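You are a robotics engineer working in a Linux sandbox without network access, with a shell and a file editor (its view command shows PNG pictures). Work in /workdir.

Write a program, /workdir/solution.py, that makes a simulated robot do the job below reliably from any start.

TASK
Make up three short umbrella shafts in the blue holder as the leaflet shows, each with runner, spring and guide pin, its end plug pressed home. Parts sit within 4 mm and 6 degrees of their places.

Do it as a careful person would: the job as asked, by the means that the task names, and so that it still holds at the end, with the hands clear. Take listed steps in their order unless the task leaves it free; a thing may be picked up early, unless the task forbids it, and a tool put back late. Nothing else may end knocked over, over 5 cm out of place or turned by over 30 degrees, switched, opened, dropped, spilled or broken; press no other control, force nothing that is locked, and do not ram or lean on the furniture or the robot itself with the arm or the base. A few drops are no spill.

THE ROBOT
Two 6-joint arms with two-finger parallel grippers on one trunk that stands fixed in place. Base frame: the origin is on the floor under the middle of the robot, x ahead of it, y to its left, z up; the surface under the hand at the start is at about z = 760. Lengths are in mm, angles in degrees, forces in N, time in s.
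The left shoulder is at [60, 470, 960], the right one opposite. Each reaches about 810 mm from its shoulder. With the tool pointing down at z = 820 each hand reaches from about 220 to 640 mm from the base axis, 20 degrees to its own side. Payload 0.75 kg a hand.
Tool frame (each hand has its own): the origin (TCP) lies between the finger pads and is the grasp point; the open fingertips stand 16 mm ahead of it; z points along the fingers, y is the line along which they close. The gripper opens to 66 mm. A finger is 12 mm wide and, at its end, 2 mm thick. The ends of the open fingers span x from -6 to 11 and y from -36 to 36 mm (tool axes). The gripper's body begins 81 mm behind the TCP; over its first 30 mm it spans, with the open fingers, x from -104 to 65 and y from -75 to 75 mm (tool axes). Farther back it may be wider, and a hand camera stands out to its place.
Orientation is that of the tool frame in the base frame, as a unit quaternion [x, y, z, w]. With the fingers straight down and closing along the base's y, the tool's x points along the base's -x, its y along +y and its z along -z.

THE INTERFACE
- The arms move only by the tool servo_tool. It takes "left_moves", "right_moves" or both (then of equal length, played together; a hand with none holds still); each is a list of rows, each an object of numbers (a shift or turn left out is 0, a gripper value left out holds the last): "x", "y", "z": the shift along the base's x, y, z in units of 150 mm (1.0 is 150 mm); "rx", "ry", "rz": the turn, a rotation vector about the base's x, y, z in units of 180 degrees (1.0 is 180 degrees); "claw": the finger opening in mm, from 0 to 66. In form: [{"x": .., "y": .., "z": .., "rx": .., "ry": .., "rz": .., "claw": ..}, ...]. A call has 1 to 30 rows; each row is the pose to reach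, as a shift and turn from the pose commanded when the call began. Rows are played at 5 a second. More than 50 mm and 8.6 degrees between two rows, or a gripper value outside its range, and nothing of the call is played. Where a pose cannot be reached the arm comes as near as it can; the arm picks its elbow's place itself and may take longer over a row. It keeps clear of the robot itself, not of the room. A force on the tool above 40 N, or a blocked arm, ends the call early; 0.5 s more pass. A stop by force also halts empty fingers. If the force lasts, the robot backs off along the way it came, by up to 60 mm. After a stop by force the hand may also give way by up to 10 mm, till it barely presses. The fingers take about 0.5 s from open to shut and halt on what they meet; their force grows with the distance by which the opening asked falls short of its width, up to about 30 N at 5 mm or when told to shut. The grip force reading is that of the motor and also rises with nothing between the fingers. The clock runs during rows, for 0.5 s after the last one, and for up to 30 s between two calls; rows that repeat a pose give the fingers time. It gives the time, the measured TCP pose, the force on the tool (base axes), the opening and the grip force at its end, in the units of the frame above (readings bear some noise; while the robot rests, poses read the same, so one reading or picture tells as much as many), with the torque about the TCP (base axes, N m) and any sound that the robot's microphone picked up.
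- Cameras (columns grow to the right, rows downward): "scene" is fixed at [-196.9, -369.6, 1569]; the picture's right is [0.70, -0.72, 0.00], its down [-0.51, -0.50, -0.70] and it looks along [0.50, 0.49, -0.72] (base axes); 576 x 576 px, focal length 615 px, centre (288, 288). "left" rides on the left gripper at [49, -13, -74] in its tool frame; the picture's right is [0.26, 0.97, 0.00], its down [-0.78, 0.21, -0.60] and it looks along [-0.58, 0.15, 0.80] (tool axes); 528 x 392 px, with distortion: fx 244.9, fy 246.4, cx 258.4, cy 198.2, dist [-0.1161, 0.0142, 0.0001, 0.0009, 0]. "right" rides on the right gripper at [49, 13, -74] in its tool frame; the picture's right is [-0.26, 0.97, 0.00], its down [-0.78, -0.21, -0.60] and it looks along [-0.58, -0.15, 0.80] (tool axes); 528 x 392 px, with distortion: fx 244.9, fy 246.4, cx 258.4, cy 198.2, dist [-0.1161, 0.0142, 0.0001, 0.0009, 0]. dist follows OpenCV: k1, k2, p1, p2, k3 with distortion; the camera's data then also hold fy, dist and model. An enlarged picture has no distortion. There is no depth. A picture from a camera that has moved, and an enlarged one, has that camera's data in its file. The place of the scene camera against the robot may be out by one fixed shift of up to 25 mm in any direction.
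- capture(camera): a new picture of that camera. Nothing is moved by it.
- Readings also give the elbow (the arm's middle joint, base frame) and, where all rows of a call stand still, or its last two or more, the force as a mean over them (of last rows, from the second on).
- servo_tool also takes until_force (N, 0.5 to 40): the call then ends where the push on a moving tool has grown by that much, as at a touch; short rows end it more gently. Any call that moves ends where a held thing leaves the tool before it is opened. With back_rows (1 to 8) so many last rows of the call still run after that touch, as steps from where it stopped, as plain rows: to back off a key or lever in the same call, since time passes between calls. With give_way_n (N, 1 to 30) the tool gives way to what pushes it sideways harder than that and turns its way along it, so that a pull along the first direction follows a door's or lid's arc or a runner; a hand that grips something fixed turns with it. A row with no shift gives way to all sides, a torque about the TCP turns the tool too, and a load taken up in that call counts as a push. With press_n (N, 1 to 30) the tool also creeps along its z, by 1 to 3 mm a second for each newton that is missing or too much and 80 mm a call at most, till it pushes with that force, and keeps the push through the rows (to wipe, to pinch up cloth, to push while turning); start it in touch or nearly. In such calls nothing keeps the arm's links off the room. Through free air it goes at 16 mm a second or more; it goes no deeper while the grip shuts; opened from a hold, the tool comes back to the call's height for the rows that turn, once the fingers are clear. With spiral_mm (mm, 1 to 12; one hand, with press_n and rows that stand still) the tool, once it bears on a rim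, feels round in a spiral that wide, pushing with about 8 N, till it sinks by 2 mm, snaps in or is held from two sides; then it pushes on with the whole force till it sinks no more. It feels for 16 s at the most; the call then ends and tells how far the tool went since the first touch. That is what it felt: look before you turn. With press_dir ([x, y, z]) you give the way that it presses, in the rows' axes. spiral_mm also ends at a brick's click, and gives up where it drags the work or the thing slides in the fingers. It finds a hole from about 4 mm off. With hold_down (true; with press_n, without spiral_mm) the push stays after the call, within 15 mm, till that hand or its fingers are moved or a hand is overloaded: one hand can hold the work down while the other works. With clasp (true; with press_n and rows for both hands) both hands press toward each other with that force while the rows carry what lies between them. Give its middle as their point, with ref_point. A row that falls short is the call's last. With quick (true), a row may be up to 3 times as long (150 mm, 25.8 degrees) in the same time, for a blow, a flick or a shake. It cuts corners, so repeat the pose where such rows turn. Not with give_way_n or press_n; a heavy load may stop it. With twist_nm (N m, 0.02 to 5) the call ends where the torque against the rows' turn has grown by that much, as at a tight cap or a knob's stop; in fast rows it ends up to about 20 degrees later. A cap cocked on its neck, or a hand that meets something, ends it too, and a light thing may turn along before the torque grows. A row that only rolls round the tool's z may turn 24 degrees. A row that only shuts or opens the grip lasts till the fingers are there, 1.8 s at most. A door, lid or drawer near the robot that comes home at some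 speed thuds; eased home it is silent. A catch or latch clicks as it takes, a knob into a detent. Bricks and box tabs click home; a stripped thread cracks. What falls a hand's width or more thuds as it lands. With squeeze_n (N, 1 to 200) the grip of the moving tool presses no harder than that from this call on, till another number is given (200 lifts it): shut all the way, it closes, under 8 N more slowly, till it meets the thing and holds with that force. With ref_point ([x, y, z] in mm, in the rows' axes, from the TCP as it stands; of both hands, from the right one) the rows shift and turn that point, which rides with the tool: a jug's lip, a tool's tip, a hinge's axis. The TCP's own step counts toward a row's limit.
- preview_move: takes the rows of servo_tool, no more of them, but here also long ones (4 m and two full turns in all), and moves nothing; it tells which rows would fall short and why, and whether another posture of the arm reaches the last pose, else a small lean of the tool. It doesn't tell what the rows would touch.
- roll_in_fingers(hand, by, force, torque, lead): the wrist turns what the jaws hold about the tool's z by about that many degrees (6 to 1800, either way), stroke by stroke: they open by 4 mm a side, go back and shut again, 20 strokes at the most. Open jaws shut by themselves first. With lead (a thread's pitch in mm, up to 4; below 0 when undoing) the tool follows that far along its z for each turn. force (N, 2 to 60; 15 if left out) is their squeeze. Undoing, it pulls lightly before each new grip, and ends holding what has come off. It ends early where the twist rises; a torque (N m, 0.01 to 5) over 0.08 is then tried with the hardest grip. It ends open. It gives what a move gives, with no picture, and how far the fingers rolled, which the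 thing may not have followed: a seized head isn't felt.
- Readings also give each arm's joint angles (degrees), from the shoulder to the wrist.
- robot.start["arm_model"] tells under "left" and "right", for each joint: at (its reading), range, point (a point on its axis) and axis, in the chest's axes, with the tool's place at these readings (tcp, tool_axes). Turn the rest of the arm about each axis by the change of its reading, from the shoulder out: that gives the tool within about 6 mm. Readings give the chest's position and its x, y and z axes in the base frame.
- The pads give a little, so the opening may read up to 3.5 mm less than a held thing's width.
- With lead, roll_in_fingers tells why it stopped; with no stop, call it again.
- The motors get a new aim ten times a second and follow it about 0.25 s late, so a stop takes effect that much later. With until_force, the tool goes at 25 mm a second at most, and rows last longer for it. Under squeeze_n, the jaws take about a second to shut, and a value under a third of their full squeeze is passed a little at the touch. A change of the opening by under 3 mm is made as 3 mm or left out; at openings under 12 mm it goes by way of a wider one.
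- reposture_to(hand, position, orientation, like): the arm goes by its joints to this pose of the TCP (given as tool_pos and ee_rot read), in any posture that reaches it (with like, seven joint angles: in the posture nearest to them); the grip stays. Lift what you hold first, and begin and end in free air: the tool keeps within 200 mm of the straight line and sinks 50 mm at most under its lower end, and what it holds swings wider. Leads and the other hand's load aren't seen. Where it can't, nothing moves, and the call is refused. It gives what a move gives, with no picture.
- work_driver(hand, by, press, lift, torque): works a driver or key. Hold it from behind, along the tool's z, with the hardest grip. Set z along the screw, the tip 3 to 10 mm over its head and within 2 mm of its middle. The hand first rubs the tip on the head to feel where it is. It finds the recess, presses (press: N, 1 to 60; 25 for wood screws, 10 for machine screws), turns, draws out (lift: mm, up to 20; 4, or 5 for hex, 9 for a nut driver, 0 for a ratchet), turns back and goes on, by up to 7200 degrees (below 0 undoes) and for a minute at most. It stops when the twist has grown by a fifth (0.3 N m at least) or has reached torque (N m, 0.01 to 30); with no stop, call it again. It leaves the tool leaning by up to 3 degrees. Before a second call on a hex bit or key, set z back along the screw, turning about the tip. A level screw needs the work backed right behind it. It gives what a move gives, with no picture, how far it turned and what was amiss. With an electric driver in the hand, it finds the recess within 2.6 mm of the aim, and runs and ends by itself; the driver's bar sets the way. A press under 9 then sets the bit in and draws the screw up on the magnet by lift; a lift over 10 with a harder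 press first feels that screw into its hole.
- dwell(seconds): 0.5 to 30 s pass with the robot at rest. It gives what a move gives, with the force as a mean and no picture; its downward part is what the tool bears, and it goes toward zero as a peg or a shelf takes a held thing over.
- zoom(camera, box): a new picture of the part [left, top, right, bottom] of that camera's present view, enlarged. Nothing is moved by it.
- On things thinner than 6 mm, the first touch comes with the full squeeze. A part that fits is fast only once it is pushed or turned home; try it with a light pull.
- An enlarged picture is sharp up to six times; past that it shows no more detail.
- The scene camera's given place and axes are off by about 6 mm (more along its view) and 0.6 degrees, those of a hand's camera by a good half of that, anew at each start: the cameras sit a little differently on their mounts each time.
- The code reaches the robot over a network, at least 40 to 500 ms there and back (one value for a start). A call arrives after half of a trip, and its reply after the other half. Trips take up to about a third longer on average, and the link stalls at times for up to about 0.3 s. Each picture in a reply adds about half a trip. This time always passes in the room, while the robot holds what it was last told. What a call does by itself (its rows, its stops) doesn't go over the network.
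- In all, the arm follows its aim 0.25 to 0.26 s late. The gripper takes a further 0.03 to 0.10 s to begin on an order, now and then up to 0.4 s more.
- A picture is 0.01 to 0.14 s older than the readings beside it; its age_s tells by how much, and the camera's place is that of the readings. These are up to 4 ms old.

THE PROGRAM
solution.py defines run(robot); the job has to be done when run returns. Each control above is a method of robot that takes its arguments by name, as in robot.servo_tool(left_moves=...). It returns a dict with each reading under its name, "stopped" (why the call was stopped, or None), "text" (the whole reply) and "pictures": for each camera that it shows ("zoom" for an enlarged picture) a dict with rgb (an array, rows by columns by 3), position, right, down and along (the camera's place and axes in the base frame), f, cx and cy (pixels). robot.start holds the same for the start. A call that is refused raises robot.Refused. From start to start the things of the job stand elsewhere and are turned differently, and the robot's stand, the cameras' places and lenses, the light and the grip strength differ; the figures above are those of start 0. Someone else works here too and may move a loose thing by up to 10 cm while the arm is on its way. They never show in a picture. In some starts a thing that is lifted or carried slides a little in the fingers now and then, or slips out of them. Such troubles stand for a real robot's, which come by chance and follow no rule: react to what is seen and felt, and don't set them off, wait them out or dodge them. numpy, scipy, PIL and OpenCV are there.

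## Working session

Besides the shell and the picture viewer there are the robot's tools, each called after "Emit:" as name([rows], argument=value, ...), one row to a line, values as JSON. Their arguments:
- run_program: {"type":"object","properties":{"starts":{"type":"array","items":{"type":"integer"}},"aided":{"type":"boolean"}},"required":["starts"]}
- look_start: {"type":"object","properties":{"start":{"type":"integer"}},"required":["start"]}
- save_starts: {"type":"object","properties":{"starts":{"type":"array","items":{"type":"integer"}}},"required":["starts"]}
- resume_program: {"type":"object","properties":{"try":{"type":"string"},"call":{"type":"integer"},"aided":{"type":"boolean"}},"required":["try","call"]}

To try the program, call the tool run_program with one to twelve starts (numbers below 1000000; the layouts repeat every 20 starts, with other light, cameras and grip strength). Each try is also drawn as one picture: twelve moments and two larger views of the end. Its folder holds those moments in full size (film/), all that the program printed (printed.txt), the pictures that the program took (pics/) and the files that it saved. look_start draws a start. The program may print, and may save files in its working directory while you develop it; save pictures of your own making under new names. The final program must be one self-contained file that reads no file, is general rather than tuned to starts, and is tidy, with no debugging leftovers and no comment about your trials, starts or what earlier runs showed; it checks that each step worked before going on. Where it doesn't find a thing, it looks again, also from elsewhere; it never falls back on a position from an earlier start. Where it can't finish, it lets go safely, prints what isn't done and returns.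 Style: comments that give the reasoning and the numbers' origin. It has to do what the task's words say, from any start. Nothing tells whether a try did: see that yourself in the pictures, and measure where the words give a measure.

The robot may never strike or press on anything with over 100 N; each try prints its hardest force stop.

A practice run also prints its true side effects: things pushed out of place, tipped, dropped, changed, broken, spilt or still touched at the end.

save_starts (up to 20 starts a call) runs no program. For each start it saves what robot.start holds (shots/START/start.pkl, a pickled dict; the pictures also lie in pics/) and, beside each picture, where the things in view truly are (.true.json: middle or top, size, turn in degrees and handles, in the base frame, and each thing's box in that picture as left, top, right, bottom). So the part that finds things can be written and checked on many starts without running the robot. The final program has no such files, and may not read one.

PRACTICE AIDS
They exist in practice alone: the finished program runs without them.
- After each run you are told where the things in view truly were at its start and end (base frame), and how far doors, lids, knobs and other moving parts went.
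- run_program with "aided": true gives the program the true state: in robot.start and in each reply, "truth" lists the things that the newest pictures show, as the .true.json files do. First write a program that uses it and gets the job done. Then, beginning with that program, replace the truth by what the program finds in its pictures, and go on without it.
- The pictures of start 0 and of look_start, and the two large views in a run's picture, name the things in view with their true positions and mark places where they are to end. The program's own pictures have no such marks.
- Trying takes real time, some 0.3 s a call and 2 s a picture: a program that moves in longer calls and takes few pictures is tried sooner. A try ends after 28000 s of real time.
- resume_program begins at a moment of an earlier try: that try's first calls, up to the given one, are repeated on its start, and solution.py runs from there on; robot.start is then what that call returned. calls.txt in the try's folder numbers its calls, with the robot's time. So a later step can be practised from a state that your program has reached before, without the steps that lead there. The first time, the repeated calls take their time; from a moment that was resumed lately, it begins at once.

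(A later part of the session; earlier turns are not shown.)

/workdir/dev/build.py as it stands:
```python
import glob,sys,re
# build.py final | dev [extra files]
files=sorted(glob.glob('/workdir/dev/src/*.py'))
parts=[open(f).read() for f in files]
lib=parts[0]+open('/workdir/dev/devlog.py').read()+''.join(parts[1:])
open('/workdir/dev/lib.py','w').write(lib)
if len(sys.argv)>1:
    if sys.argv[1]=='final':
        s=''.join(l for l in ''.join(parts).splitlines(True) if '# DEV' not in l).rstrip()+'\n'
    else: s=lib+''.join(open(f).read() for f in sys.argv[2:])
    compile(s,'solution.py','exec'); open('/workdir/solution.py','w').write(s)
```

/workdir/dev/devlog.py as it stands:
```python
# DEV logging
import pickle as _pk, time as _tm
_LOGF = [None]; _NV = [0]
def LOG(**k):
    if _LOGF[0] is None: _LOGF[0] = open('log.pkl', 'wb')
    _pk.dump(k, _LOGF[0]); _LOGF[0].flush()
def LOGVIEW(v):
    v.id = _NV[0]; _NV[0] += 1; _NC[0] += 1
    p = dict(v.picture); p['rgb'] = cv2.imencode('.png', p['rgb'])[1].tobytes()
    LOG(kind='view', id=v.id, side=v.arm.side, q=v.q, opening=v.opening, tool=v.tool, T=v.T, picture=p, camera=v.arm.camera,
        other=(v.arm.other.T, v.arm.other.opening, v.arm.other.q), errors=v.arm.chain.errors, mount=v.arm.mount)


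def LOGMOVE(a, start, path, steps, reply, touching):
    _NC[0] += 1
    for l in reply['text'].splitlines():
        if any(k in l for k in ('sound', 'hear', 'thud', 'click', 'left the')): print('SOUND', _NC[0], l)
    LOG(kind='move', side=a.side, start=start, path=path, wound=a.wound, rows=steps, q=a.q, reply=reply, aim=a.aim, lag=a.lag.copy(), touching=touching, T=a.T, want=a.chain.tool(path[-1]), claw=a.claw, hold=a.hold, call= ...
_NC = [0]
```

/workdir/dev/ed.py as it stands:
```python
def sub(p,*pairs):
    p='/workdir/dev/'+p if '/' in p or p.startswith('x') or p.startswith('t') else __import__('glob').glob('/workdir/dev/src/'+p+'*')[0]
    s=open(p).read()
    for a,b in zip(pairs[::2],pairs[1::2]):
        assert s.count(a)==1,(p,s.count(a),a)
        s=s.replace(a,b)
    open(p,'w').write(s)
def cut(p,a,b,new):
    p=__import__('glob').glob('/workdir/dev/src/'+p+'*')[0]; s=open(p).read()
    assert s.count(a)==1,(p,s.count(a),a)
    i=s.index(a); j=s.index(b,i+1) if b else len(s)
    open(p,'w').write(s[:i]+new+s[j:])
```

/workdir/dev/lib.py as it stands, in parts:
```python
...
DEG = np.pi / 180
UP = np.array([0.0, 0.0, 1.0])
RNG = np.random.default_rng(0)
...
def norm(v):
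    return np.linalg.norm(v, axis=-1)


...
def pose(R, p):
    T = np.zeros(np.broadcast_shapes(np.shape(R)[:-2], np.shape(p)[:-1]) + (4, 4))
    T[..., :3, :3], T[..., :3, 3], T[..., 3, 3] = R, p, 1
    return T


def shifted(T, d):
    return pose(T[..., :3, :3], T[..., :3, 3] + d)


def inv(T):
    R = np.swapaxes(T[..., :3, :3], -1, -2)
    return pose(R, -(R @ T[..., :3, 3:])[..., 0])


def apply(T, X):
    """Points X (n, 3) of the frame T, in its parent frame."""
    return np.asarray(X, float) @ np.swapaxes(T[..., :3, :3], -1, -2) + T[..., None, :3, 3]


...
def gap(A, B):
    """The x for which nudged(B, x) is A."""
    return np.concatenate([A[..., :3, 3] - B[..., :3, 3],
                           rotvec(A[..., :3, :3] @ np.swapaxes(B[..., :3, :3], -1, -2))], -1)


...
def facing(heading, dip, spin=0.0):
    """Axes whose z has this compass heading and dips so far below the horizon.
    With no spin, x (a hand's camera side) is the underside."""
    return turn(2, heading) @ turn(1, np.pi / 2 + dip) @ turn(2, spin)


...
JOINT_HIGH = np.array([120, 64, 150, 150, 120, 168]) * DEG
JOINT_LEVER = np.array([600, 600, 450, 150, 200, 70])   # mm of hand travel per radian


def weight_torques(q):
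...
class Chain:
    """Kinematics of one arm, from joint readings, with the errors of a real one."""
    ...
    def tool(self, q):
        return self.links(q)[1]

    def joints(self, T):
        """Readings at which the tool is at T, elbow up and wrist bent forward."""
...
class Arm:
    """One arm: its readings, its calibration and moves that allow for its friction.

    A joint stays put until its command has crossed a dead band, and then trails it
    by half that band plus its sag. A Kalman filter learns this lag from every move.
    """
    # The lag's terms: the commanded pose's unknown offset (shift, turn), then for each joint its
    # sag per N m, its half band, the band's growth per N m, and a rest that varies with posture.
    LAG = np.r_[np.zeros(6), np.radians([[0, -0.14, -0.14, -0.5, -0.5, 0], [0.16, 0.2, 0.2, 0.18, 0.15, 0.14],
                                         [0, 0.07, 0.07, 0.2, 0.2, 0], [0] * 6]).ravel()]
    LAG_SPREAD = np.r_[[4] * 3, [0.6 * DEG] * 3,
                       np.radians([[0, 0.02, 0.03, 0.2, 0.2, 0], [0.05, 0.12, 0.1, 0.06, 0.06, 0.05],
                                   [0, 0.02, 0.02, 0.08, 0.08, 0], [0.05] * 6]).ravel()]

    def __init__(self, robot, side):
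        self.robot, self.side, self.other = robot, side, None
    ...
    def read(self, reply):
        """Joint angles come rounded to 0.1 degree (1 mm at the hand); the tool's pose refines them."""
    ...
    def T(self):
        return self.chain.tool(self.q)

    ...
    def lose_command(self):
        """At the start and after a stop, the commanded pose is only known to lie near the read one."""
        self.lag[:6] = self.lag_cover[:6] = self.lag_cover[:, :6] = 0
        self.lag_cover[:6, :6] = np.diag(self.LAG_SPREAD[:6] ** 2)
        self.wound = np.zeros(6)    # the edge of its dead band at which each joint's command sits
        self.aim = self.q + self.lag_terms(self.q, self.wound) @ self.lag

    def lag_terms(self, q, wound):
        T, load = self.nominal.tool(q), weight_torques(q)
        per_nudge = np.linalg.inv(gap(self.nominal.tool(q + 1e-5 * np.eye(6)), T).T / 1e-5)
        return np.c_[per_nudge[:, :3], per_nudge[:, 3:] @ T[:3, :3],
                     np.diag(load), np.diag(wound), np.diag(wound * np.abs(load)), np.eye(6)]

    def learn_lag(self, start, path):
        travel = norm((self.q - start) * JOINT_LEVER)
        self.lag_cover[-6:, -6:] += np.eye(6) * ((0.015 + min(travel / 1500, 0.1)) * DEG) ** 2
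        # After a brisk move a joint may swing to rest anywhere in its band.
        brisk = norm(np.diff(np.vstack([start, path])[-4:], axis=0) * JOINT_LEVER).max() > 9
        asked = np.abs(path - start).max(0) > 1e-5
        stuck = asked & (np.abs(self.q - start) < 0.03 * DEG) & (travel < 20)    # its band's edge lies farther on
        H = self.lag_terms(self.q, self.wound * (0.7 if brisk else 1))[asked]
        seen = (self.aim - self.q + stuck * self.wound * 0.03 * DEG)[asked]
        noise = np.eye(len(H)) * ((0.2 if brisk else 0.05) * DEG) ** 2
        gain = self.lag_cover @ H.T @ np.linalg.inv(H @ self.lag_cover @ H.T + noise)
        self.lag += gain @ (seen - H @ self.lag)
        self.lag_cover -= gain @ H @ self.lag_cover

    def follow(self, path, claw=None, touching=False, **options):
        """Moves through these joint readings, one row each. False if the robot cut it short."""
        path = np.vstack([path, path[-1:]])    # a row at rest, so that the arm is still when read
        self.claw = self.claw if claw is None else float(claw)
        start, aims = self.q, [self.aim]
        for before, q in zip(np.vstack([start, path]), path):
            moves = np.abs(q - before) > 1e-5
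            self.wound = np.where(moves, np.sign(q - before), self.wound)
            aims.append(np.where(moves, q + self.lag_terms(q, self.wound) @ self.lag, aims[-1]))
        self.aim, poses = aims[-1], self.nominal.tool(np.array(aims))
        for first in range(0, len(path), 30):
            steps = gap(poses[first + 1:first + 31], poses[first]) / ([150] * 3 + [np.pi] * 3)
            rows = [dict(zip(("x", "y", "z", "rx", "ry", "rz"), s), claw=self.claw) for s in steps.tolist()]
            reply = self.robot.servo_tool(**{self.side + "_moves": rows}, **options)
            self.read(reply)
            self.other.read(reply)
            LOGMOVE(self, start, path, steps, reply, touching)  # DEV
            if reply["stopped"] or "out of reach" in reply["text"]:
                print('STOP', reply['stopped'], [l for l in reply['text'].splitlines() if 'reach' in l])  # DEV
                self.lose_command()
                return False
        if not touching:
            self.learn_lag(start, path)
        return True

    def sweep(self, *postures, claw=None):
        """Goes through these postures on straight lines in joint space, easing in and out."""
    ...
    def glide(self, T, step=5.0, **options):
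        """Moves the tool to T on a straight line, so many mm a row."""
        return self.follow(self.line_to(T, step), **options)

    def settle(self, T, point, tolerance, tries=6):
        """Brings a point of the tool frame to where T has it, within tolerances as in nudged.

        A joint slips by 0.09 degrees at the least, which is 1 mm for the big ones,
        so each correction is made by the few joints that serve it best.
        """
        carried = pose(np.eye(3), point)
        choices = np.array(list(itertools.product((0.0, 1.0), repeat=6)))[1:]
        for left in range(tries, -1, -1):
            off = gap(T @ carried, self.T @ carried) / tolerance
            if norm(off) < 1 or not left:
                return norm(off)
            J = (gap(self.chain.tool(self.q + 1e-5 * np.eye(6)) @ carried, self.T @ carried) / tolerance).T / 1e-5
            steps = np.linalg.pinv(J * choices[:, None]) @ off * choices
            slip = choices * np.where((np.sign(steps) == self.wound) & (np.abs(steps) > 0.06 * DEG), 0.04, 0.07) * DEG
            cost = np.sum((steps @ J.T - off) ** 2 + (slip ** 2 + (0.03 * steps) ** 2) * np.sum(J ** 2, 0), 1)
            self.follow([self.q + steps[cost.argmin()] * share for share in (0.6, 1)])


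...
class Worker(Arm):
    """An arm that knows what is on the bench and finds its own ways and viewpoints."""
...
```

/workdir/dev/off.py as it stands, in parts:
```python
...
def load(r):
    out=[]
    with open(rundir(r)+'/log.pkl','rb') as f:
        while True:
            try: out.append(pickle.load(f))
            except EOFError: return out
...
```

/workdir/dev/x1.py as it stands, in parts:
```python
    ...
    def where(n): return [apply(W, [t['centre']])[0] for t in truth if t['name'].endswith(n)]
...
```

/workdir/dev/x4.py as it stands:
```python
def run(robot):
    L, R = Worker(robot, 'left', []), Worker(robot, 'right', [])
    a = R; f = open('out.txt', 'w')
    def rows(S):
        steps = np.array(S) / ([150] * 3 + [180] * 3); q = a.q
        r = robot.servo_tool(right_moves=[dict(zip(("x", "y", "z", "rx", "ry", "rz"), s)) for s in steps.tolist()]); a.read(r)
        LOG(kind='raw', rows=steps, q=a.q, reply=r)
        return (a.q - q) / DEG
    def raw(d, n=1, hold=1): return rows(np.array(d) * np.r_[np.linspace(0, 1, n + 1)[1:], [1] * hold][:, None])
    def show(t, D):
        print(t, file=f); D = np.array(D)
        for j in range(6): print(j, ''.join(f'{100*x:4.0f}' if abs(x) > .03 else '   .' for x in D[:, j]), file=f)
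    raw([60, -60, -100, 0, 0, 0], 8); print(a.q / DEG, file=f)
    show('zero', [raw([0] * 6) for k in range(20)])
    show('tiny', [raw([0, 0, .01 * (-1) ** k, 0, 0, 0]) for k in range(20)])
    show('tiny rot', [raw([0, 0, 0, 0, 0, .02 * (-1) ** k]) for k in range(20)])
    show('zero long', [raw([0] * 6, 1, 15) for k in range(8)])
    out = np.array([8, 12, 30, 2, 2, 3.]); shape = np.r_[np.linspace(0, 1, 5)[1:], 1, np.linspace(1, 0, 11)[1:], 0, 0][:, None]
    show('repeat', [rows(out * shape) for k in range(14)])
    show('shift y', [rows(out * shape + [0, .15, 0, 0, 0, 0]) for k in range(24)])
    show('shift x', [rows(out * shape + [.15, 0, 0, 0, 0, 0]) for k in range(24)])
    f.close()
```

```bash
cd /workdir/dev; cat > t7.py <<'EOF'
from off import *
L=[e for e in load(10) if e['kind']=='raw']
c=Chain(np.array([60.,-470,960])); T=c.tool(np.array([e['q'] for e in L]))
i=69
g=gap(T[i:],T[i]); g[:,3:]/=DEG
for k,x in enumerate(g[:38]): print(k,x, np.round((L[i+k]['q']-L[i]['q'])/DEG,2), L[i+k]['reply']['right_force'], round(L[i+k]['reply']['t']-L[i+k-1]['reply']['t'],2))
print(L[75]['reply']['text'])
EOF
python3 t7.py
```

```text
0 [0. 0. 0. 0. 0. 0.] [0. 0. 0. 0. 0. 0.] [9.6, 2.5, 0.6] 4.0
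1 [-0.21 -0.32 -0.01 -0.07 -0.06  0.02] [ 0.01 -0.08  0.11 -0.09 -0.06  0.02] [8.8, 4.1, 0.4] 3.9
2 [-0.13  0.01  0.61  0.1  -0.33 -0.21] [ 0.02 -0.28  0.27 -0.03 -0.34  0.23] [5.8, 2.0, -0.3] 4.0
3 [-0.45 -0.71  0.02 -0.14 -0.19 -0.39] [ 0.02 -0.21  0.3  -0.19 -0.21  0.46] [8.7, 2.9, 1.0] 4.0
4 [-0.32  0.48 -0.41  0.18 -0.18  0.22] [ 0.04 -0.15  0.3   0.09 -0.38 -0.21] [8.6, 2.6, 0.4] 3.9
5 [-0.22 -0.8  -0.3  -0.01 -0.02 -0.26] [-0.09 -0.09  0.18 -0.01 -0.11  0.18] [9.2, 3.5, 0.1] 4.0
6 [-0.2  -0.3  -0.29  0.06  0.01  0.07] [-0.05 -0.05  0.13  0.06 -0.09 -0.13] [8.9, 2.5, 0.5] 4.0
7 [ 0.35 -0.43  0.5   0.07 -0.26 -0.35] [-0.06 -0.17  0.14 -0.03 -0.23  0.3 ] [6.5, 2.9, -0.1] 4.0
8 [-0.62 -0.71 -1.88  0.13 -0.38 -0.19] [-0.05 -0.32  0.83 -0.02 -0.9   0.14] [8.3, 4.4, 0.8] 4.0
9 [ 0.36 -0.32  0.01  0.06 -0.26 -0.07] [-0.04 -0.13  0.18 -0.04 -0.32  0.05] [6.8, 2.3, 0.2] 3.9
10 [-0.52 -0.99  1.29  0.01 -0.13 -0.2 ] [-0.08 -0.3   0.18 -0.04 -0.    0.13] [7.6, 3.0, 1.2] 4.0
11 [-0.92 -0.12 -0.31  0.21 -0.14  0.17] [-0.03 -0.29  0.47  0.14 -0.39 -0.24] [9.9, 3.9, 0.2] 4.0
12 [ 0.08 -0.81  0.7   0.01 -0.35 -0.28] [-0.05 -0.29  0.28 -0.12 -0.32  0.26] [8.0, 2.9, 0.0] 4.0
13 [ 0.19  0.68 -1.01  0.16 -0.14  0.11] [ 0.03  0.    0.19  0.09 -0.39 -0.1 ] [10.2, 3.9, 1.0] 3.9
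14 [-0.36  0.98 -0.9   0.29 -0.04 -0.03] [ 0.02 -0.04  0.24  0.26 -0.34 -0.02] [8.7, 2.7, 1.2] 4.0
15 [ 0.36  0.59  0.69  0.15 -0.17 -0.06] [ 0.02 -0.07 -0.04  0.08 -0.11  0.06] [8.6, 2.8, 1.0] 4.0
16 [-0.82  0.6  -1.1   0.28 -0.26  0.05] [ 0.04 -0.27  0.6   0.16 -0.68 -0.05] [9.4, 3.5, 1.1] 4.0
17 [-0.7  -0.19 -1.01 -0.05 -0.03 -0.19] [ 0.04 -0.09  0.33 -0.06 -0.25  0.24] [8.8, 3.4, 1.3] 3.9
18 [-0.92  0.7  -1.01  0.23 -0.14 -0.  ] [ 0.06 -0.2   0.48  0.17 -0.5   0.02] [8.9, 3.3, 1.2] 4.0
19 [-0.53  0.79 -0.01  0.25 -0.15  0.04] [ 0.04 -0.18  0.27  0.18 -0.31 -0.05] [8.6, 4.0, 1.5] 4.0
20 [-0.46  0.51 -1.42  0.05  0.01  0.18] [ 0.06  0.02  0.25  0.05 -0.28 -0.13] [8.8, 3.7, 0.2] 3.9
21 [ 0.18  1.    0.02  0.11 -0.01  0.02] [ 0.07  0.06 -0.1   0.1  -0.02  0.02] [8.6, 3.8, 0.6] 4.0
22 [-1.52  0.8  -0.81  0.19 -0.14 -0.07] [ 0.12 -0.29  0.58  0.13 -0.49  0.15] [8.8, 3.8, 1.0] 4.0
23 [-0.53  0.6  -1.11 -0.01  0.03 -0.16] [ 0.1   0.02  0.19  0.01 -0.18  0.26] [9.1, 3.6, -0.1] 4.0
24 [-0.02 -0.07  0.62 -0.01 -0.35 -0.27] [ 0.06 -0.25  0.23 -0.14 -0.3   0.36] [9.6, 3.6, 0.2] 3.9
25 [ 0.18  1.31 -1.42  0.21 -0.24 -0.07] [ 0.11 -0.01  0.28  0.11 -0.58  0.15] [8.7, 2.9, 1.5] 4.0
26 [ 0.79 -0.08 -0.03 -0.2  -0.17 -0.04] [ 0.07  0.08 -0.11 -0.25 -0.05  0.17] [8.8, 3.7, 0.8] 4.0
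27 [ 1.24  1.1  -0.9   0.02 -0.16 -0.16] [ 0.09  0.23 -0.16 -0.03 -0.23  0.26] [8.6, 2.5, 0.3] 4.0
28 [-0.11  1.58 -1.71  0.25 -0.36  0.07] [ 0.16 -0.1   0.48  0.1  -0.8   0.07] [8.2, 3.2, 2.0] 3.9
29 [-1.11  0.61 -0.91  0.15 -0.25 -0.17] [ 0.11 -0.29  0.59  0.06 -0.59  0.26] [8.7, 2.6, 0.9] 4.0
30 [ 1.28  1.1   0.42  0.   -0.35 -0.4 ] [ 0.13  0.06 -0.18 -0.12 -0.21  0.56] [7.7, 2.3, -0.4] 4.0
31 [ 0.08  1.8  -0.22  0.02 -0.07 -0.04] [ 0.23  0.1  -0.11 -0.   -0.07  0.27] [9.1, 3.9, 1.4] 4.0
32 [-0.91  1.7   0.91  0.11 -0.06 -0.17] [ 0.22 -0.14  0.03  0.1   0.02  0.36] [8.5, 3.0, 1.9] 3.9
33 [ 0.17  1.41  0.22  0.02 -0.25 -0.43] [ 0.2  -0.04  0.01 -0.06 -0.21  0.64] [6.2, 2.3, 0.0] 4.0
34 [ 0.    1.7   0.39  0.03 -0.15 -0.04] [ 0.23  0.   -0.08 -0.02 -0.07  0.27] [8.1, 3.2, 1.3] 4.0
35 [-0.69  1.6  -1.5   0.12 -0.42 -0.08] [ 0.26 -0.21  0.6  -0.03 -0.82  0.34] [9.4, 2.9, 0.2] 4.0
36 [ 0.14  2.9  -0.6   0.21 -0.26  0.04] [ 0.31  0.04  0.05  0.11 -0.42  0.25] [8.6, 4.0, 1.0] 3.9
37 [ 0.28  2.7  -0.11  0.3  -0.12  0.08] [ 0.22  0.1  -0.12  0.24 -0.2   0.08] [8.3, 2.9, 0.8] 4.0
t: 118.8
left_tool_pos: [280.2, 67.5, 1065.0]
left_ee_rot: [0.002, 1.0, 0.009, -0.005]
left_force: [-2.7, 4.5, -1.7]
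left_mean force: [-2.18, 4.3, -2.34]
left_torque: [-0.13, -0.02, -0.01]
left_opening: 65.9
left_finger_force: 0.1
left_joint angles: [61.3, 21.8, 0.0, 58.9, 0.1, 100.5, 61.0]
left_elbow: [140.0, 323.9, 1216.2]
right_tool_pos: [445.1, -315.0, 959.9]
right_ee_rot: [-0.004, 1.0, -0.005, -0.016]
right_force: [8.9, 2.5, 0.5]
right_mean force: [8.65, 3.47, 0.75]
right_torque: [0.01, 0.18, 0.02]
right_opening: 65.9
right_finger_force: 0.2
right_joint angles: [21.8, 14.3, 0.0, 90.4, 0.2, 77.2, 21.3]
right_elbow: [182.1, -420.9, 1235.8]
right joints allow a turn about the tool's z of: [150.0, -190.0]
chest position: [-0.1, -0.2, 960.0]
chest axes: [[1.0, 0.0, 0.0], [0.0, 1.0, 0.0], [0.0, 0.0, 1.0]]
```

```bash
cd /workdir/dev; python3 - <<'EOF'
s=open('x4.py').read()
i=s.index("    show('zero',"); 
s=s[:i]+'''    def sh(n, m): return np.r_[np.linspace(0, 1, n + 1)[1:], 1, np.linspace(1, 0, m + 1)[1:], 0][:, None]
    def jrows(D):
        P = a.nominal.tool(q0 + np.radians(np.vstack([[0] * 6, D]))); g = gap(P[1:], P[0]); g[:, 3:] /= DEG; return rows(g)
    q0 = a.q
    show('spin slow', [rows(np.eye(6)[5] * 3 * sh(2, 10)) for k in range(20)])
    show('spin 1 row', [rows(np.eye(6)[5] * 1 * sh(1, 1)) for k in range(20)])
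    show('spin .2', [rows(np.eye(6)[5] * .2 * sh(1, 1)) for k in range(20)])
    show('z .6', [rows(np.eye(6)[2] * .6 * sh(1, 1)) for k in range(20)])
    show('z 2', [rows(np.eye(6)[2] * 2 * sh(1, 1)) for k in range(20)])
    show('waist', [jrows(np.eye(6)[0] * 1.5 * sh(2, 8)) for k in range(20)])
    f.close()
'''
open('x4.py','w').write(s)
EOF
python3 build.py dev x4.py
```

```text
(no output)
```

Emit:
run_program(starts=[12], aided=true)

```text
start 12: the program ran to its end; ended at 239 s after 121 calls; force stops 0; side effects: none; picture: runs/011_start12/film.png
truly, at the start (base frame, mm): short shaft middle [266.0, 170.0, 780.0], turned -2.0 degrees; wide runner middle [341.0, 45.0, 776.0], turned 73.0 degrees; short spring middle [286.0, -259.0, 780.0], turned 0.0 degrees; white guide pin middle [407.0, -258.0, 790.0], turned -89.0 degrees; short shaft middle [303.0, 169.0, 780.0], turned -2.0 degrees; wide runner middle [235.0, 30.0, 776.0], turned 30.0 degrees; short spring middle [323.0, -259.0, 780.0], turned 0.0 degrees; white guide pin middle [408.0, -303.0, 790.0], turned -89.0 degrees; short shaft middle [340.0, 168.0, 780.0], turned -2.0 degrees; wide runner middle [351.0, -113.0, 776.0], turned -78.0 degrees; short spring middle [360.0, -259.0, 780.0], turned 0.0 degrees; white guide pin middle [409.0, -348.0, 790.0], turned -89.0 degrees; grey end plug middle [414.0, 59.0, 769.0], turned 93.0 degrees; grey end plug middle [318.0, -61.0, 769.0], turned -137.0 degrees; grey end plug middle [300.0, -168.0, 769.0], turned -94.0 degrees; wooden guide block middle [409.0, -303.0, 772.0], turned -89.0 degrees
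truly, at the end (base frame, mm): short shaft middle [266.0, 170.0, 780.0], turned -2.0 degrees; wide runner middle [341.0, 45.0, 776.0], turned 73.0 degrees; short spring middle [286.0, -259.0, 780.0], turned 0.0 degrees; white guide pin middle [407.0, -258.0, 790.0], turned -89.0 degrees; short shaft middle [303.0, 169.0, 780.0], turned -2.0 degrees; wide runner middle [235.0, 30.0, 776.0], turned 30.0 degrees; short spring middle [323.0, -259.0, 780.0], turned 0.0 degrees; white guide pin middle [408.0, -303.0, 790.0], turned -89.0 degrees; short shaft middle [340.0, 168.0, 780.0], turned -2.0 degrees; wide runner middle [351.0, -113.0, 776.0], turned -78.0 degrees; short spring middle [360.0, -259.0, 780.0], turned 0.0 degrees; white guide pin middle [409.0, -348.0, 790.0], turned -89.0 degrees; grey end plug middle [414.0, 59.0, 769.0], turned 93.0 degrees; grey end plug middle [318.0, -61.0, 769.0], turned -137.0 degrees; grey end plug middle [300.0, -168.0, 769.0], turned -94.0 degrees; wooden guide block middle [409.0, -303.0, 772.0], turned -89.0 degrees
```

```bash
cd /workdir; cat runs/011*/out.txt
```

```text
[21.93222821 12.69277115 90.75803435 -0.10797726 77.1473811  21.71182373]
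spin slow
0   -4   .   .   .   .   .   .   9   .   .   .   4  -4   .   .   3   .   .  -9   .
1   30   .  18   .   .   .   .   .   .   .   .   4   .   .  -3   7   .   .   .   .
2    .  24   4   .   .   .   .  -5   .   .   .   6   .   .   .   .   .   .   .   .
3    .   .   .   .   .   .   9  -8   .  -6   5   .  -8   5   .  -6  16 -13   .  -7
4  -30 -10  14   .   .   .   .  -4   .   . -10  24 -21   5  18 -35   . -13  44 -10
5  -29  11   .  16 -17  17 -27  59 -31  11 -17   .  26 -32  16   . -50  53   7 -20
spin 1 row
0    .   .   .   .   .   .   .   .   .   .   .   .   .   .   .   .   .   .  -4   .
1    .   .   .   .   .   .   .   .   .   .   .   .   .   .   .   .   .   .   .   .
2    .   .   .   .   .  -4   .   .   .   .   .   .   .   .   .   .   .   .   .   .
3    .   .   .   .   .   .  13  -4   .   .   .   .   . -11   .   .  -4   .   5   .
4    .   .   .   .   . -11   .   .   .   .   .   .   .   .   .   .   .   .   .   .
5   21 -21  11  21 -32  32 -33  22 -32  10  32 -21  11   .  -6  11 -30   6  13 -21
spin .2
0    8   .   .   .   .   .   .   .   .   .   .   .   .   .   .   .   .   .   .   .
1    .   .   .   .   .   .   .   .   .   .   .   .   .   .   .   .   .   .   .   .
2    .   .   .   .   .   .   .   .   .   .   .   .   .   .   .   .   .   .   .   .
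3    .   .   .   .   .   .   .   .   .   .   .   .   .   .   .   .   .   .   .   .
4    .   .   .   .   .   .   .   .   .   .   .   .   .   .   .   .   .   .   .   .
5    9   .   .   .   .   .   .   .   .   .   .   .   .   .   .   .   .   .   .   .
z .6
0    .   .   .   .   .   .   .   .   .   .   .   .   .   .   .   .   .   .   .   .
1    .   .   .   .   .   .   .   .   .   .   .   .   .   .   .   .   .   .   .   .
2    .   .   .   .   .   .   .   .   .   .   .   .   .   .   .   .   .   .   .   .
3    .   .   .   .   .   .   .   .   .   .   .   .   .   .   .   .   .   .   .   .
4    .   .   .   .   .   .   .   .   .   .   .   .   .   .   .   .   .   .   9   .
5    .   .   .   .   .   .   .   .   .   .   .   .   .   .   .   .   .   .   .   .
z 2
0    .   .   .   .   .   .   8   .   .   .   .   .   .   .   .   .   .   .   .   .
1    .   .   .   .   .   .   .   .   .   .   4   .   .   .   .   .   .   .   .   .
2    .   .   .   .   .   .   .   .   .   .   .   .   .   .   .   .   .   .   .   .
3    .   .   .   .   .   .   .   .   .   .   .   .   .   .   4   .  -3   .   .   .
4    .   .   .   .  -9   6   .  -5  10   .  16   . -17   .  14   . -10  -4   .   .
5    .   .   .   .   .   .   9   .   .   .   .   .   .   .   3   .  -4   .   .   .
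waist
0    . -10   4  31 -21   .  30 -13 -31  36 -34  11   .  -6  22 -10   . -20   .  -5
1    .   .   .   .   4   .   .   .   4   .   .   .   .   .   .   3   .   .   .   3
2    .   .   .   .  -8   .   .   .  -3   3   .   .   .  -3   4   .   .   .   5  27
3   16  -8   4  -4  16  -5 -14   .   7   .  10 -10   .   .  -8  15 -19  12   9   9
4    .   .   .   . -17   .   .   6   6  -7   .   .   6   4   . -26   4   . -17  11
5    8  -4 -14  20   . -10  15 -11 -21  22 -12   .  11 -13   5  15 -18   .   .   .
```

```bash
cd /workdir/dev; cat > t7.py <<'EOF'
from off import *
c=Chain(np.array([60.,-470,960]))
L=[e for e in load(11) if e['kind']=='raw'][1:]
Q=np.array([e['q'] for e in L]); tau=[]
for e in L:
    q=e['q']; J=gap(c.tool(q+1e-5*np.eye(6)),c.tool(q))/1e-5; J[:,:3]/=1000
    tau.append(J@np.r_[e['reply']['right_force'],e['reply']['right_torque']])
tau=np.array(tau)
for i,n in enumerate(['spin slow','spin 1','spin .2','z .6','z 2','waist']):
    print(n)
    for j in range(6): print(j,''.join(f'{100*x:5.0f}' for x in tau[20*i:20*i+20,j]))
EOF
python3 t7.py
```

```text
spin slow
0   -16  -12  -35  -52  -17   23   16  -23  -26    2    6  -28   -5   -1    3  -10  -13   44   -2   13
1   -87   -7   17   19  -42  -56  -17  -65  -52   25  -95  -13    4   15   21  -30   40  -30  -52   -6
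2  -163   85   29   82  -94  -64   12 -123  -72   52 -146    2   -6   16  114  -33   62 -112    4  -17
3   -13  -12   -8  -19   -5   16   -0   -7   -5   11    3   -6    5    5    8   -2  -11   31    3   14
4   -82   48    9   43  -35  -20   17  -43  -11   22  -45   18  -10    3   77  -10   11  -61   38  -11
5    -3   -2    1   -3   -2    2   -2   -0    1    1   -3    1   -0   -0    2   -2    1    3   -3    2
spin 1
0     5   -1  -24  -19    0  -25   -3    4  -17  -12   19  -25  -29  -15  -16   15  -44    1  -18  -29
1   -17  -46  -46  -25  -31  -88  -13   31  -20  -75  -41  -26   22  -37   -5  -18  -19   19  -27   -2
2   -46  -40  -70   27   46 -152  -39  122  -65 -131  -94   22    4  -71  -42  -38   58   75  -29  -25
3     7    5   -7   -5    9   -5    2    9   -3    1   15   -4   -7    2    1   14  -19    6    2   -7
4   -29   -9  -12   39   55  -51   -9   66  -20  -45  -35   39  -14  -20  -29  -20   57   50   -5  -19
5    -3    2   -2   -1    3   -2   -0   -0   -4    2    1   -2   -3    3    2    1   -4   -1    3    2
spin .2
0   -38   -8  -38    4  -37   11   13  -45   -3  -12  -14   28   20  -19  -12   -2  -26  -42   -9   12
1    19   48  -52  -34  -49  -53   29  -34   -5  -12   16  -20  -17  -39   21  -30  -22  -33  -65  -43
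2    73   58 -163  -60  -72  -86  -24   48   30   28   56  -22  -39  -68   89  -61  -94  -72  -92  -74
3   -10    5   -9   10  -11   11   10  -14    5    3    2   22   16   -0   -1    4   -8  -14    0    8
4    39   13  -88  -14  -11  -22  -36   59   30   34   39   -5   -7  -15   45  -17  -46  -23  -20  -20
5    -1    1    2    3    2    1    1    1   -1    1   -0    3    1    4    1    2    3   -0   -0   -1
z .6
0     7  -15  -15   22   -7   21   37   24   33  -30    4   14   16  -32   -4  -12   42  -32  -33  -39
1   -56   35  -28  -10  -57  -21  -39   -9  -49  -70  -50   52    5   32   -7  -17  -24   42    4   -9
2   -36   84   -1   32  -68  -32  -80  -19  -62  -86  -69  110   79   96  -21  -32  -45  106   73   52
3    12    1   -1   16    3   19   23   17   20  -10    4   16   17   -4    9   -2   26   -8   -7  -17
4    17   39   21   34   -7   -3  -27  -10   -7  -11  -12   46   46   47  -14  -15  -23   47   48   43
5     5   -2    2   -4   -0    2   -0   -0    1    4   -1    1   -0    2    4   -4    4   -0   -0   -1
z 2
0   -10  -33    9  -46   13    4  -34    5  -21  -39   17    2    7  -11  -19  -20   -5   14   12  -11
1    -5  -21   13   55  -74    5  -19  -39   29   47    1  -21  -55  -28    7   44  -22  -32  -14   26
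2   -39  -60   72  106 -135   84  -37  -57  140   84   18  -36  -38  -86   55   69   -3  -65    4  105
3     0   -8   12  -15   12    9  -11   10   -4   -8   14    8   11    3   -2   -1    2   10   14    6
4   -17  -27   47   47  -44   53   -3  -10   85   39   23    0   16  -35   45   37   21  -18    9   58
5    -0   -0    2    2   -0    1   -1    1    5    3   -0   -1    3    3    2    1   -0    1    1    2
waist
0    38   -3    1  -30   39   39   15   18    2   68    8   33  -15   -8   -4   17   -1   11    3  -16
1    23   24  -10    9  -20  -66  -28  -30    3  -52  -26   16  -10  -57  -13   50   -6  -49    6    1
2    93   33   42  172  -25  -53  -96  -17   66  -13  -24   44   25  -10  -24  137  -66  -41  -55   -9
3     6    3   -6   -5   13   10   12   16   -7   39    0    9  -18   -9    4    3    3    1   -2  -16
4    49   18   35  119  -11   -1  -43   12   43   25   -5    8    6   33  -11   62  -30   -1  -52    3
5    -3   -2    2    2   -1    1   -2   -0    1    2    2    0   -6    1   -0   -1   -4   -3    4   -1
```

```bash
cd /workdir/dev; python3 - <<'EOF'
from ed import *
sub('20','''    A joint stays put until its command has crossed a dead band, and then trails it
    by half that band plus its sag. A Kalman filter learns this lag from every move.
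''','''    A joint stays put until its command has crossed a dead band, and then trails it
    by half that band plus its sag. A Kalman filter learns this lag from every move.
    Any move also shakes all joints by about 0.12 degrees (1 mm at the hand), so the
    command of a joint that is to stay put is kept in the middle of its band.
''','''        self.wound = np.zeros(6)    # the edge of its dead band at which each joint's command sits
        self.aim = self.q + self.lag_terms(self.q, self.wound) @ self.lag

    def lag_terms(self, q, wound):''','''        self.aim = self.q + self.lag_terms(self.q, np.zeros(6)) @ self.lag

    def lag_terms(self, q, way):''','np.diag(wound), np.diag(wound * np.abs(load))','np.diag(way), np.diag(way * np.abs(load))')
cut('20','    def learn_lag','        for first in range','''    def learn_lag(self, start, path, aim, way):
        travel = norm((self.q - start) * JOINT_LEVER)
        self.lag_cover[-6:, -6:] += np.eye(6) * ((0.005 + min(travel / 5000, 0.04)) * DEG) ** 2
        # After a brisk move a joint may swing to rest anywhere in its band.
        last = np.diff(np.vstack([start, path])[-4:], axis=0)
        brisk = norm(last * JOINT_LEVER).max() > 9
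        driven = np.abs(last.sum(0)) > 2 * SHAKE
        H = self.lag_terms(self.q, way * (0.7 if brisk else 1))[driven]
        noise = np.eye(len(H)) * (SHAKE * (2 if brisk else 1)) ** 2
        gain = self.lag_cover @ H.T @ np.linalg.inv(H @ self.lag_cover @ H.T + noise)
        self.lag += gain @ ((aim - self.q)[driven] - H @ self.lag)
        self.lag_cover -= gain @ H @ self.lag_cover

    def follow(self, path, claw=None, touching=False, **options):
        """Moves through these joint readings, one row each. False if the robot cut it short."""
        self.claw = self.claw if claw is None else float(claw)
        start = self.q
        ways = np.sign(np.diff(np.vstack([start, path]), axis=0).round(5))
        aims = [self.aim] + [q + self.lag_terms(q, way) @ self.lag for q, way in zip(path, ways)]
        aims += [aims[-1], path[-1] + self.lag_terms(path[-1], np.zeros(6)) @ self.lag]    # arrive, then slacken
        self.aim, poses = aims[-1], self.nominal.tool(np.array(aims))
''')
sub('20','for first in range(0, len(path), 30)','for first in range(0, len(poses) - 1, 30)','self.learn_lag(start, path)','self.learn_lag(start, path, aims[-2], ways[-1])',
'# mm of hand travel per radian\n','# mm of hand travel per radian\nSHAKE = 0.12 * DEG\n')
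cut('20','    def settle',None,'''    def best_step(self, T, point, tolerance):
        """How far a point of the tool frame is from where T has it, in tolerances (as in
        nudged), and the joint step that mends this best with the least shaking."""
        carried = pose(np.eye(3), point)
        choices = np.array(list(itertools.product((0.0, 1.0), repeat=6)))[1:]
        off = gap(T @ carried, self.T @ carried) / tolerance
        J = (gap(self.chain.tool(self.q + 1e-5 * np.eye(6)) @ carried, self.T @ carried) / tolerance).T / 1e-5
        steps = np.linalg.pinv(J * choices[:, None]) @ off * choices
        cost = np.sum((steps @ J.T - off) ** 2 + choices * SHAKE ** 2 * np.sum(J ** 2, 0), 1)
        return norm(off), steps[cost.argmin()]

    def settle(self, T, point, tolerance, tries=14):
        """Nudges single joints until that point is within its tolerances; tells whether it is."""
        balked = np.zeros(6)
        for _ in range(tries):
            off, step = self.best_step(T, point, tolerance)
            if off < 1:
                return True
            before = self.q
            self.follow([before + step + np.sign(step) * balked * SHAKE / 2])
            balked = np.where(np.abs(self.q - before) > SHAKE / 3, 0, balked + (step != 0))
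        return self.best_step(T, point, tolerance)[0] < 1


''')
sub('./devlog.py','wound=a.wound, ','')
EOF
cat > x4.py <<'EOF'


def run(robot):
    L, R = Worker(robot, 'left', []), Worker(robot, 'right', [])
    L.other, R.other = R, L; f = open('out.txt', 'w')
    for a in (L, R): a.sweep(np.radians([a.sign * 15, -20, 105, 0, 70, 0]))
    for arm in (L, R):
        for k in range(6): arm.sweep(arm.chain.joints(pose(facing(arm.sign * RNG.uniform(20, 70) * DEG, RNG.uniform(50, 90) * DEG), RNG.normal([-30, -arm.sign * 80, 200], 30))))
        for P in ([45, 0, 40.], [20, 0, 25.]):
            P = np.array(P); tol = np.array([.35, .35, 1, 1 * DEG, 1 * DEG, 5 * DEG])
            T0 = pose(facing(arm.sign * 20 * DEG, 40 * DEG), [0, -arm.sign * RNG.uniform(-30, 70), 180]); arm.sweep(arm.chain.joints(T0))
            for k in range(4):
                arm.glide(shifted(T0, -15 * UP)); e0 = gap(arm.T, shifted(T0, -15 * UP))[:3]
                T = shifted(T0, RNG.normal(0, 1, 3) - 15 * UP); n = _NC[0]; r = arm.settle(T, P, tol); n = _NC[0] - n
                T = shifted(arm.T, -5 * UP); s = arm.best_step(T, P, tol)[1]; arm.follow([arm.q + s]); e = apply(arm.T, [P])[0] - apply(T, [P])[0]
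                print(arm.side, e0.round(1), n, r, e.round(1), (s / DEG).round(2), file=f); arm.glide(T0)
        arm.sweep(np.radians([arm.sign * 15, -20, 105, 0, 70, 0]))
        print((arm.lag[6:] / DEG).reshape(4, 6).round(2), file=f)
    f.close()
EOF
python3 build.py dev x4.py
```

```text
(no output)
```

Emit:
run_program(starts=[12,3], aided=true)

```text
start 12: the program ran to its end; ended at 344 s after 238 calls; force stops 0; side effects: none; picture: runs/012_start12/film.png
truly, at the start (base frame, mm): short shaft middle [266.0, 170.0, 780.0], turned -2.0 degrees; wide runner middle [341.0, 45.0, 776.0], turned 73.0 degrees; short spring middle [286.0, -259.0, 780.0], turned 0.0 degrees; white guide pin middle [407.0, -258.0, 790.0], turned -89.0 degrees; short shaft middle [303.0, 169.0, 780.0], turned -2.0 degrees; wide runner middle [235.0, 30.0, 776.0], turned 30.0 degrees; short spring middle [323.0, -259.0, 780.0], turned 0.0 degrees; white guide pin middle [408.0, -303.0, 790.0], turned -89.0 degrees; short shaft middle [340.0, 168.0, 780.0], turned -2.0 degrees; wide runner middle [351.0, -113.0, 776.0], turned -78.0 degrees; short spring middle [360.0, -259.0, 780.0], turned 0.0 degrees; white guide pin middle [409.0, -348.0, 790.0], turned -89.0 degrees; grey end plug middle [414.0, 59.0, 769.0], turned 93.0 degrees; grey end plug middle [318.0, -61.0, 769.0], turned -137.0 degrees; grey end plug middle [300.0, -168.0, 769.0], turned -94.0 degrees; wooden guide block middle [409.0, -303.0, 772.0], turned -89.0 degrees
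truly, at the end (base frame, mm): short shaft middle [266.0, 170.0, 780.0], turned -2.0 degrees; wide runner middle [341.0, 45.0, 776.0], turned 73.0 degrees; short spring middle [286.0, -259.0, 780.0], turned 0.0 degrees; white guide pin middle [407.0, -258.0, 790.0], turned -89.0 degrees; short shaft middle [303.0, 169.0, 780.0], turned -2.0 degrees; wide runner middle [235.0, 30.0, 776.0], turned 30.0 degrees; short spring middle [323.0, -259.0, 780.0], turned 0.0 degrees; white guide pin middle [408.0, -303.0, 790.0], turned -89.0 degrees; short shaft middle [340.0, 168.0, 780.0], turned -2.0 degrees; wide runner middle [351.0, -113.0, 776.0], turned -78.0 degrees; short spring middle [360.0, -259.0, 780.0], turned 0.0 degrees; white guide pin middle [409.0, -348.0, 790.0], turned -89.0 degrees; grey end plug middle [414.0, 59.0, 769.0], turned 93.0 degrees; grey end plug middle [318.0, -61.0, 769.0], turned -137.0 degrees; grey end plug middle [300.0, -168.0, 769.0], turned -94.0 degrees; leaflet middle [482.0, 287.0, 893.0], turned -91.0 degrees

start 3: the program ran to its end; ended at 269 s after 166 calls; force stops 0; side effects: none; picture: runs/012_start3/film.png
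truly, at the start (base frame, mm): short shaft middle [266.0, 180.0, 780.0], turned 3.0 degrees; wide runner middle [345.0, 45.0, 776.0], turned -98.0 degrees; short spring middle [286.0, -328.0, 780.0], turned 8.0 degrees; white guide pin middle [444.0, -262.0, 790.0], turned -95.0 degrees; short shaft middle [303.0, 183.0, 780.0], turned 3.0 degrees; wide runner middle [349.0, -69.0, 776.0], turned -100.0 degrees; short spring middle [322.0, -323.0, 780.0], turned 8.0 degrees; white guide pin middle [439.0, -306.0, 790.0], turned -95.0 degrees; short shaft middle [340.0, 185.0, 780.0], turned 3.0 degrees; wide runner middle [402.0, -211.0, 776.0], turned -90.0 degrees; short spring middle [359.0, -318.0, 780.0], turned 8.0 degrees; white guide pin middle [435.0, -351.0, 790.0], turned -95.0 degrees; grey end plug middle [258.0, 37.0, 769.0], turned 146.0 degrees; grey end plug middle [269.0, -67.0, 778.0], turned -80.0 degrees; grey end plug middle [334.0, -167.0, 769.0], turned 167.0 degrees; wooden spring rest middle [322.0, -323.0, 771.0], turned -82.0 degrees
truly, at the end (base frame, mm): short shaft middle [266.0, 180.0, 780.0], turned 3.0 degrees; wide runner middle [345.0, 45.0, 776.0], turned -98.0 degrees; short spring middle [286.0, -328.0, 780.0], turned 8.0 degrees; white guide pin middle [444.0, -262.0, 790.0], turned -95.0 degrees; short shaft middle [303.0, 183.0, 780.0], turned 3.0 degrees; wide runner middle [349.0, -69.0, 776.0], turned -100.0 degrees; short spring middle [322.0, -323.0, 780.0], turned 8.0 degrees; white guide pin middle [439.0, -306.0, 790.0], turned -95.0 degrees; short shaft middle [340.0, 185.0, 780.0], turned 3.0 degrees; wide runner middle [402.0, -211.0, 776.0], turned -90.0 degrees; short spring middle [359.0, -318.0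, 780.0], turned 8.0 degrees; white guide pin middle [435.0, -351.0, 790.0], turned -95.0 degrees; grey end plug middle [258.0, 37.0, 769.0], turned 146.0 degrees; grey end plug middle [269.0, -67.0, 778.0], turned -80.0 degrees; grey end plug middle [334.0, -167.0, 769.0], turned 167.0 degrees; leaflet middle [493.0, 285.0, 893.0], turned -90.0 degrees
```

```bash
cd /workdir; cat runs/012*/out.txt
```

```text
left [-2.   2.4 -6. ] 14 False [ 0.6 -0.4  0.6] [ 0.    0.57  0.    0.42  0.   -1.16]
left [ 0.8  0.6 -3.2] 2 True [-0.1 -0.5  0.3] [ 0.    0.57  0.    0.41  0.   -1.16]
left [ 0. -0. -2.] 14 False [0.6 0.  0.1] [ 0.    0.57 -0.    0.39  0.   -1.15]
left [-0.6  0.6 -1.4] 14 False [-0.6 -0.4  0.1] [ 0.    0.57  0.    0.4   0.   -1.15]
left [ 0.8 -1.4 -1. ] 14 False [-0.3  0.4 -1.1] [ 0.    0.52  0.    0.24  0.   -1.21]
left [0.2 1.2 0. ] 14 False [ 0.2  0.5 -0.4] [ 0.    0.52 -0.    0.26  0.   -1.2 ]
left [-0.1  0.1 -0.2] 14 True [-0.2  0.6 -1.2] [ 0.    0.52 -0.    0.26  0.   -1.23]
left [0.2 0.6 0.6] 14 False [ 0.4  0.1 -1.3] [ 0.    0.52  0.    0.26  0.   -1.24]
[[ 0.   -0.14 -0.13 -0.43 -0.45  0.  ]
 [ 0.19  0.33  0.2   0.38  0.13  0.49]
 [ 0.    0.08  0.07  0.31  0.2   0.  ]
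 [-0.03 -0.22  0.07 -0.09 -0.13  0.14]]
right [-1.1 -1.9 -3. ] 14 False [-0.3 -0.3 -1.5] [ 0.    0.52 -0.   -0.31  0.    1.11]
right [ 0.6 -0.9 -1.4] 3 True [-0.4 -0.  -1.2] [ 0.    0.52 -0.   -0.33  0.    1.16]
right [0.7 1.4 0.7] 7 True [ 0.4  0.8 -0.1] [ 0.    0.52 -0.   -0.3   0.    1.13]
right [0.4 1.1 0.5] 14 False [-0.3 -0.9 -0.1] [ 0.    0.52 -0.   -0.31  0.    1.13]
right [ 0.4 -0.4  1.1] 2 True [-0.2 -0.1  0.8] [ 0.    0.51  0.   -0.25  0.    1.25]
right [-0.6 -0.1 -0.8] 2 True [-0.5 -1.1 -2.8] [ 0.    0.51  0.   -0.24  0.    1.26]
right [ 1.3 -0.2  0.1] 14 False [ 0.3 -0.1  0.7] [ 0.    0.51 -0.   -0.26  0.    1.32]
right [-0.5 -1.4 -0.2] 14 False [ 0.2 -0.4  1.5] [ 0.    0.51  0.   -0.24  0.    1.2 ]
[[ 0.   -0.15 -0.13 -0.42 -0.46  0.  ]
 [ 0.19  0.31  0.13  0.24  0.18  0.3 ]
 [ 0.    0.08  0.06  0.23  0.21  0.  ]
 [ 0.02 -0.1   0.08  0.06 -0.01  0.04]]
left [-0.4  0.3 -2.8] 10 True [-0.8 -0.4  0.1] [ 0.    0.57 -0.    0.42  0.   -1.16]
left [-0.3  0.3 -1. ] 4 True [-0.6 -0.8  0.1] [ 0.    0.57 -0.    0.42  0.   -1.16]
left [-0.6  0.  -1.3] 14 False [-0.5  0.7 -0.9] [ 0.    0.57 -0.    0.41  0.   -1.15]
left [-0.4  0.7 -0.8] 1 True [-0.4  0.3 -0.2] [ 0.    0.57  0.    0.41  0.   -1.15]
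left [-0.   0.5  0.3] 5 True [-0.   0.1  0.1] [ 0.    0.52  0.    0.26  0.   -1.22]
left [ 0.2 -0.4 -0.2] 2 True [ 0.1  0.3 -0.7] [ 0.    0.52 -0.    0.26  0.   -1.22]
left [ 0.7 -0.1 -0.5] 2 True [ 0.2 -0.2  1.3] [ 0.    0.52 -0.    0.26  0.   -1.24]
left [ 0.  -0.1 -0.8] 1 True [0.1 0.1 0.1] [ 0.    0.52 -0.    0.26  0.   -1.24]
[[ 0.   -0.14 -0.13 -0.5  -0.42  0.  ]
 [ 0.17  0.27  0.21  0.16  0.15  0.26]
 [ 0.    0.08  0.07  0.17  0.2   0.  ]
 [ 0.01 -0.1   0.05 -0.08 -0.05 -0.02]]
right [-0.8 -0.7 -3.4] 14 False [ 0.4 -1.  -0.8] [ 0.    0.52 -0.   -0.3   0.    1.11]
right [ 0.5 -0.1 -0.7] 2 True [ 0.5 -1.  -1.1] [ 0.    0.52 -0.   -0.31  0.    1.14]
right [-0.   0.2 -1.4] 10 True [ 0.5 -0.1 -0.2] [ 0.    0.52  0.   -0.31  0.    1.14]
right [-0.6  0.6 -0.8] 14 False [ 0.6 -0.2  0.4] [ 0.    0.52  0.   -0.31  0.    1.14]
right [-0.2  0.4 -0.8] 2 True [0.2 0.5 1.7] [ 0.    0.51 -0.   -0.24  0.    1.23]
right [-0.4  0.2 -1.3] 8 True [-0.4 -0.3 -0.6] [ 0.    0.51  0.   -0.25  0.    1.26]
right [-1.2 -0.5 -1.6] 4 True [-0.6 -0.2  0.1] [ 0.    0.51 -0.   -0.25  0.    1.26]
right [0.1 0.9 0.4] 5 True [0.  0.2 1.2] [ 0.    0.51  0.   -0.24  0.    1.24]
[[ 0.   -0.14 -0.14 -0.51 -0.52  0.  ]
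 [ 0.17  0.3   0.2   0.3   0.17  0.35]
 [ 0.    0.08  0.07  0.27  0.2   0.  ]
 [ 0.03 -0.03  0.02  0.02 -0.04 -0.04]]
```

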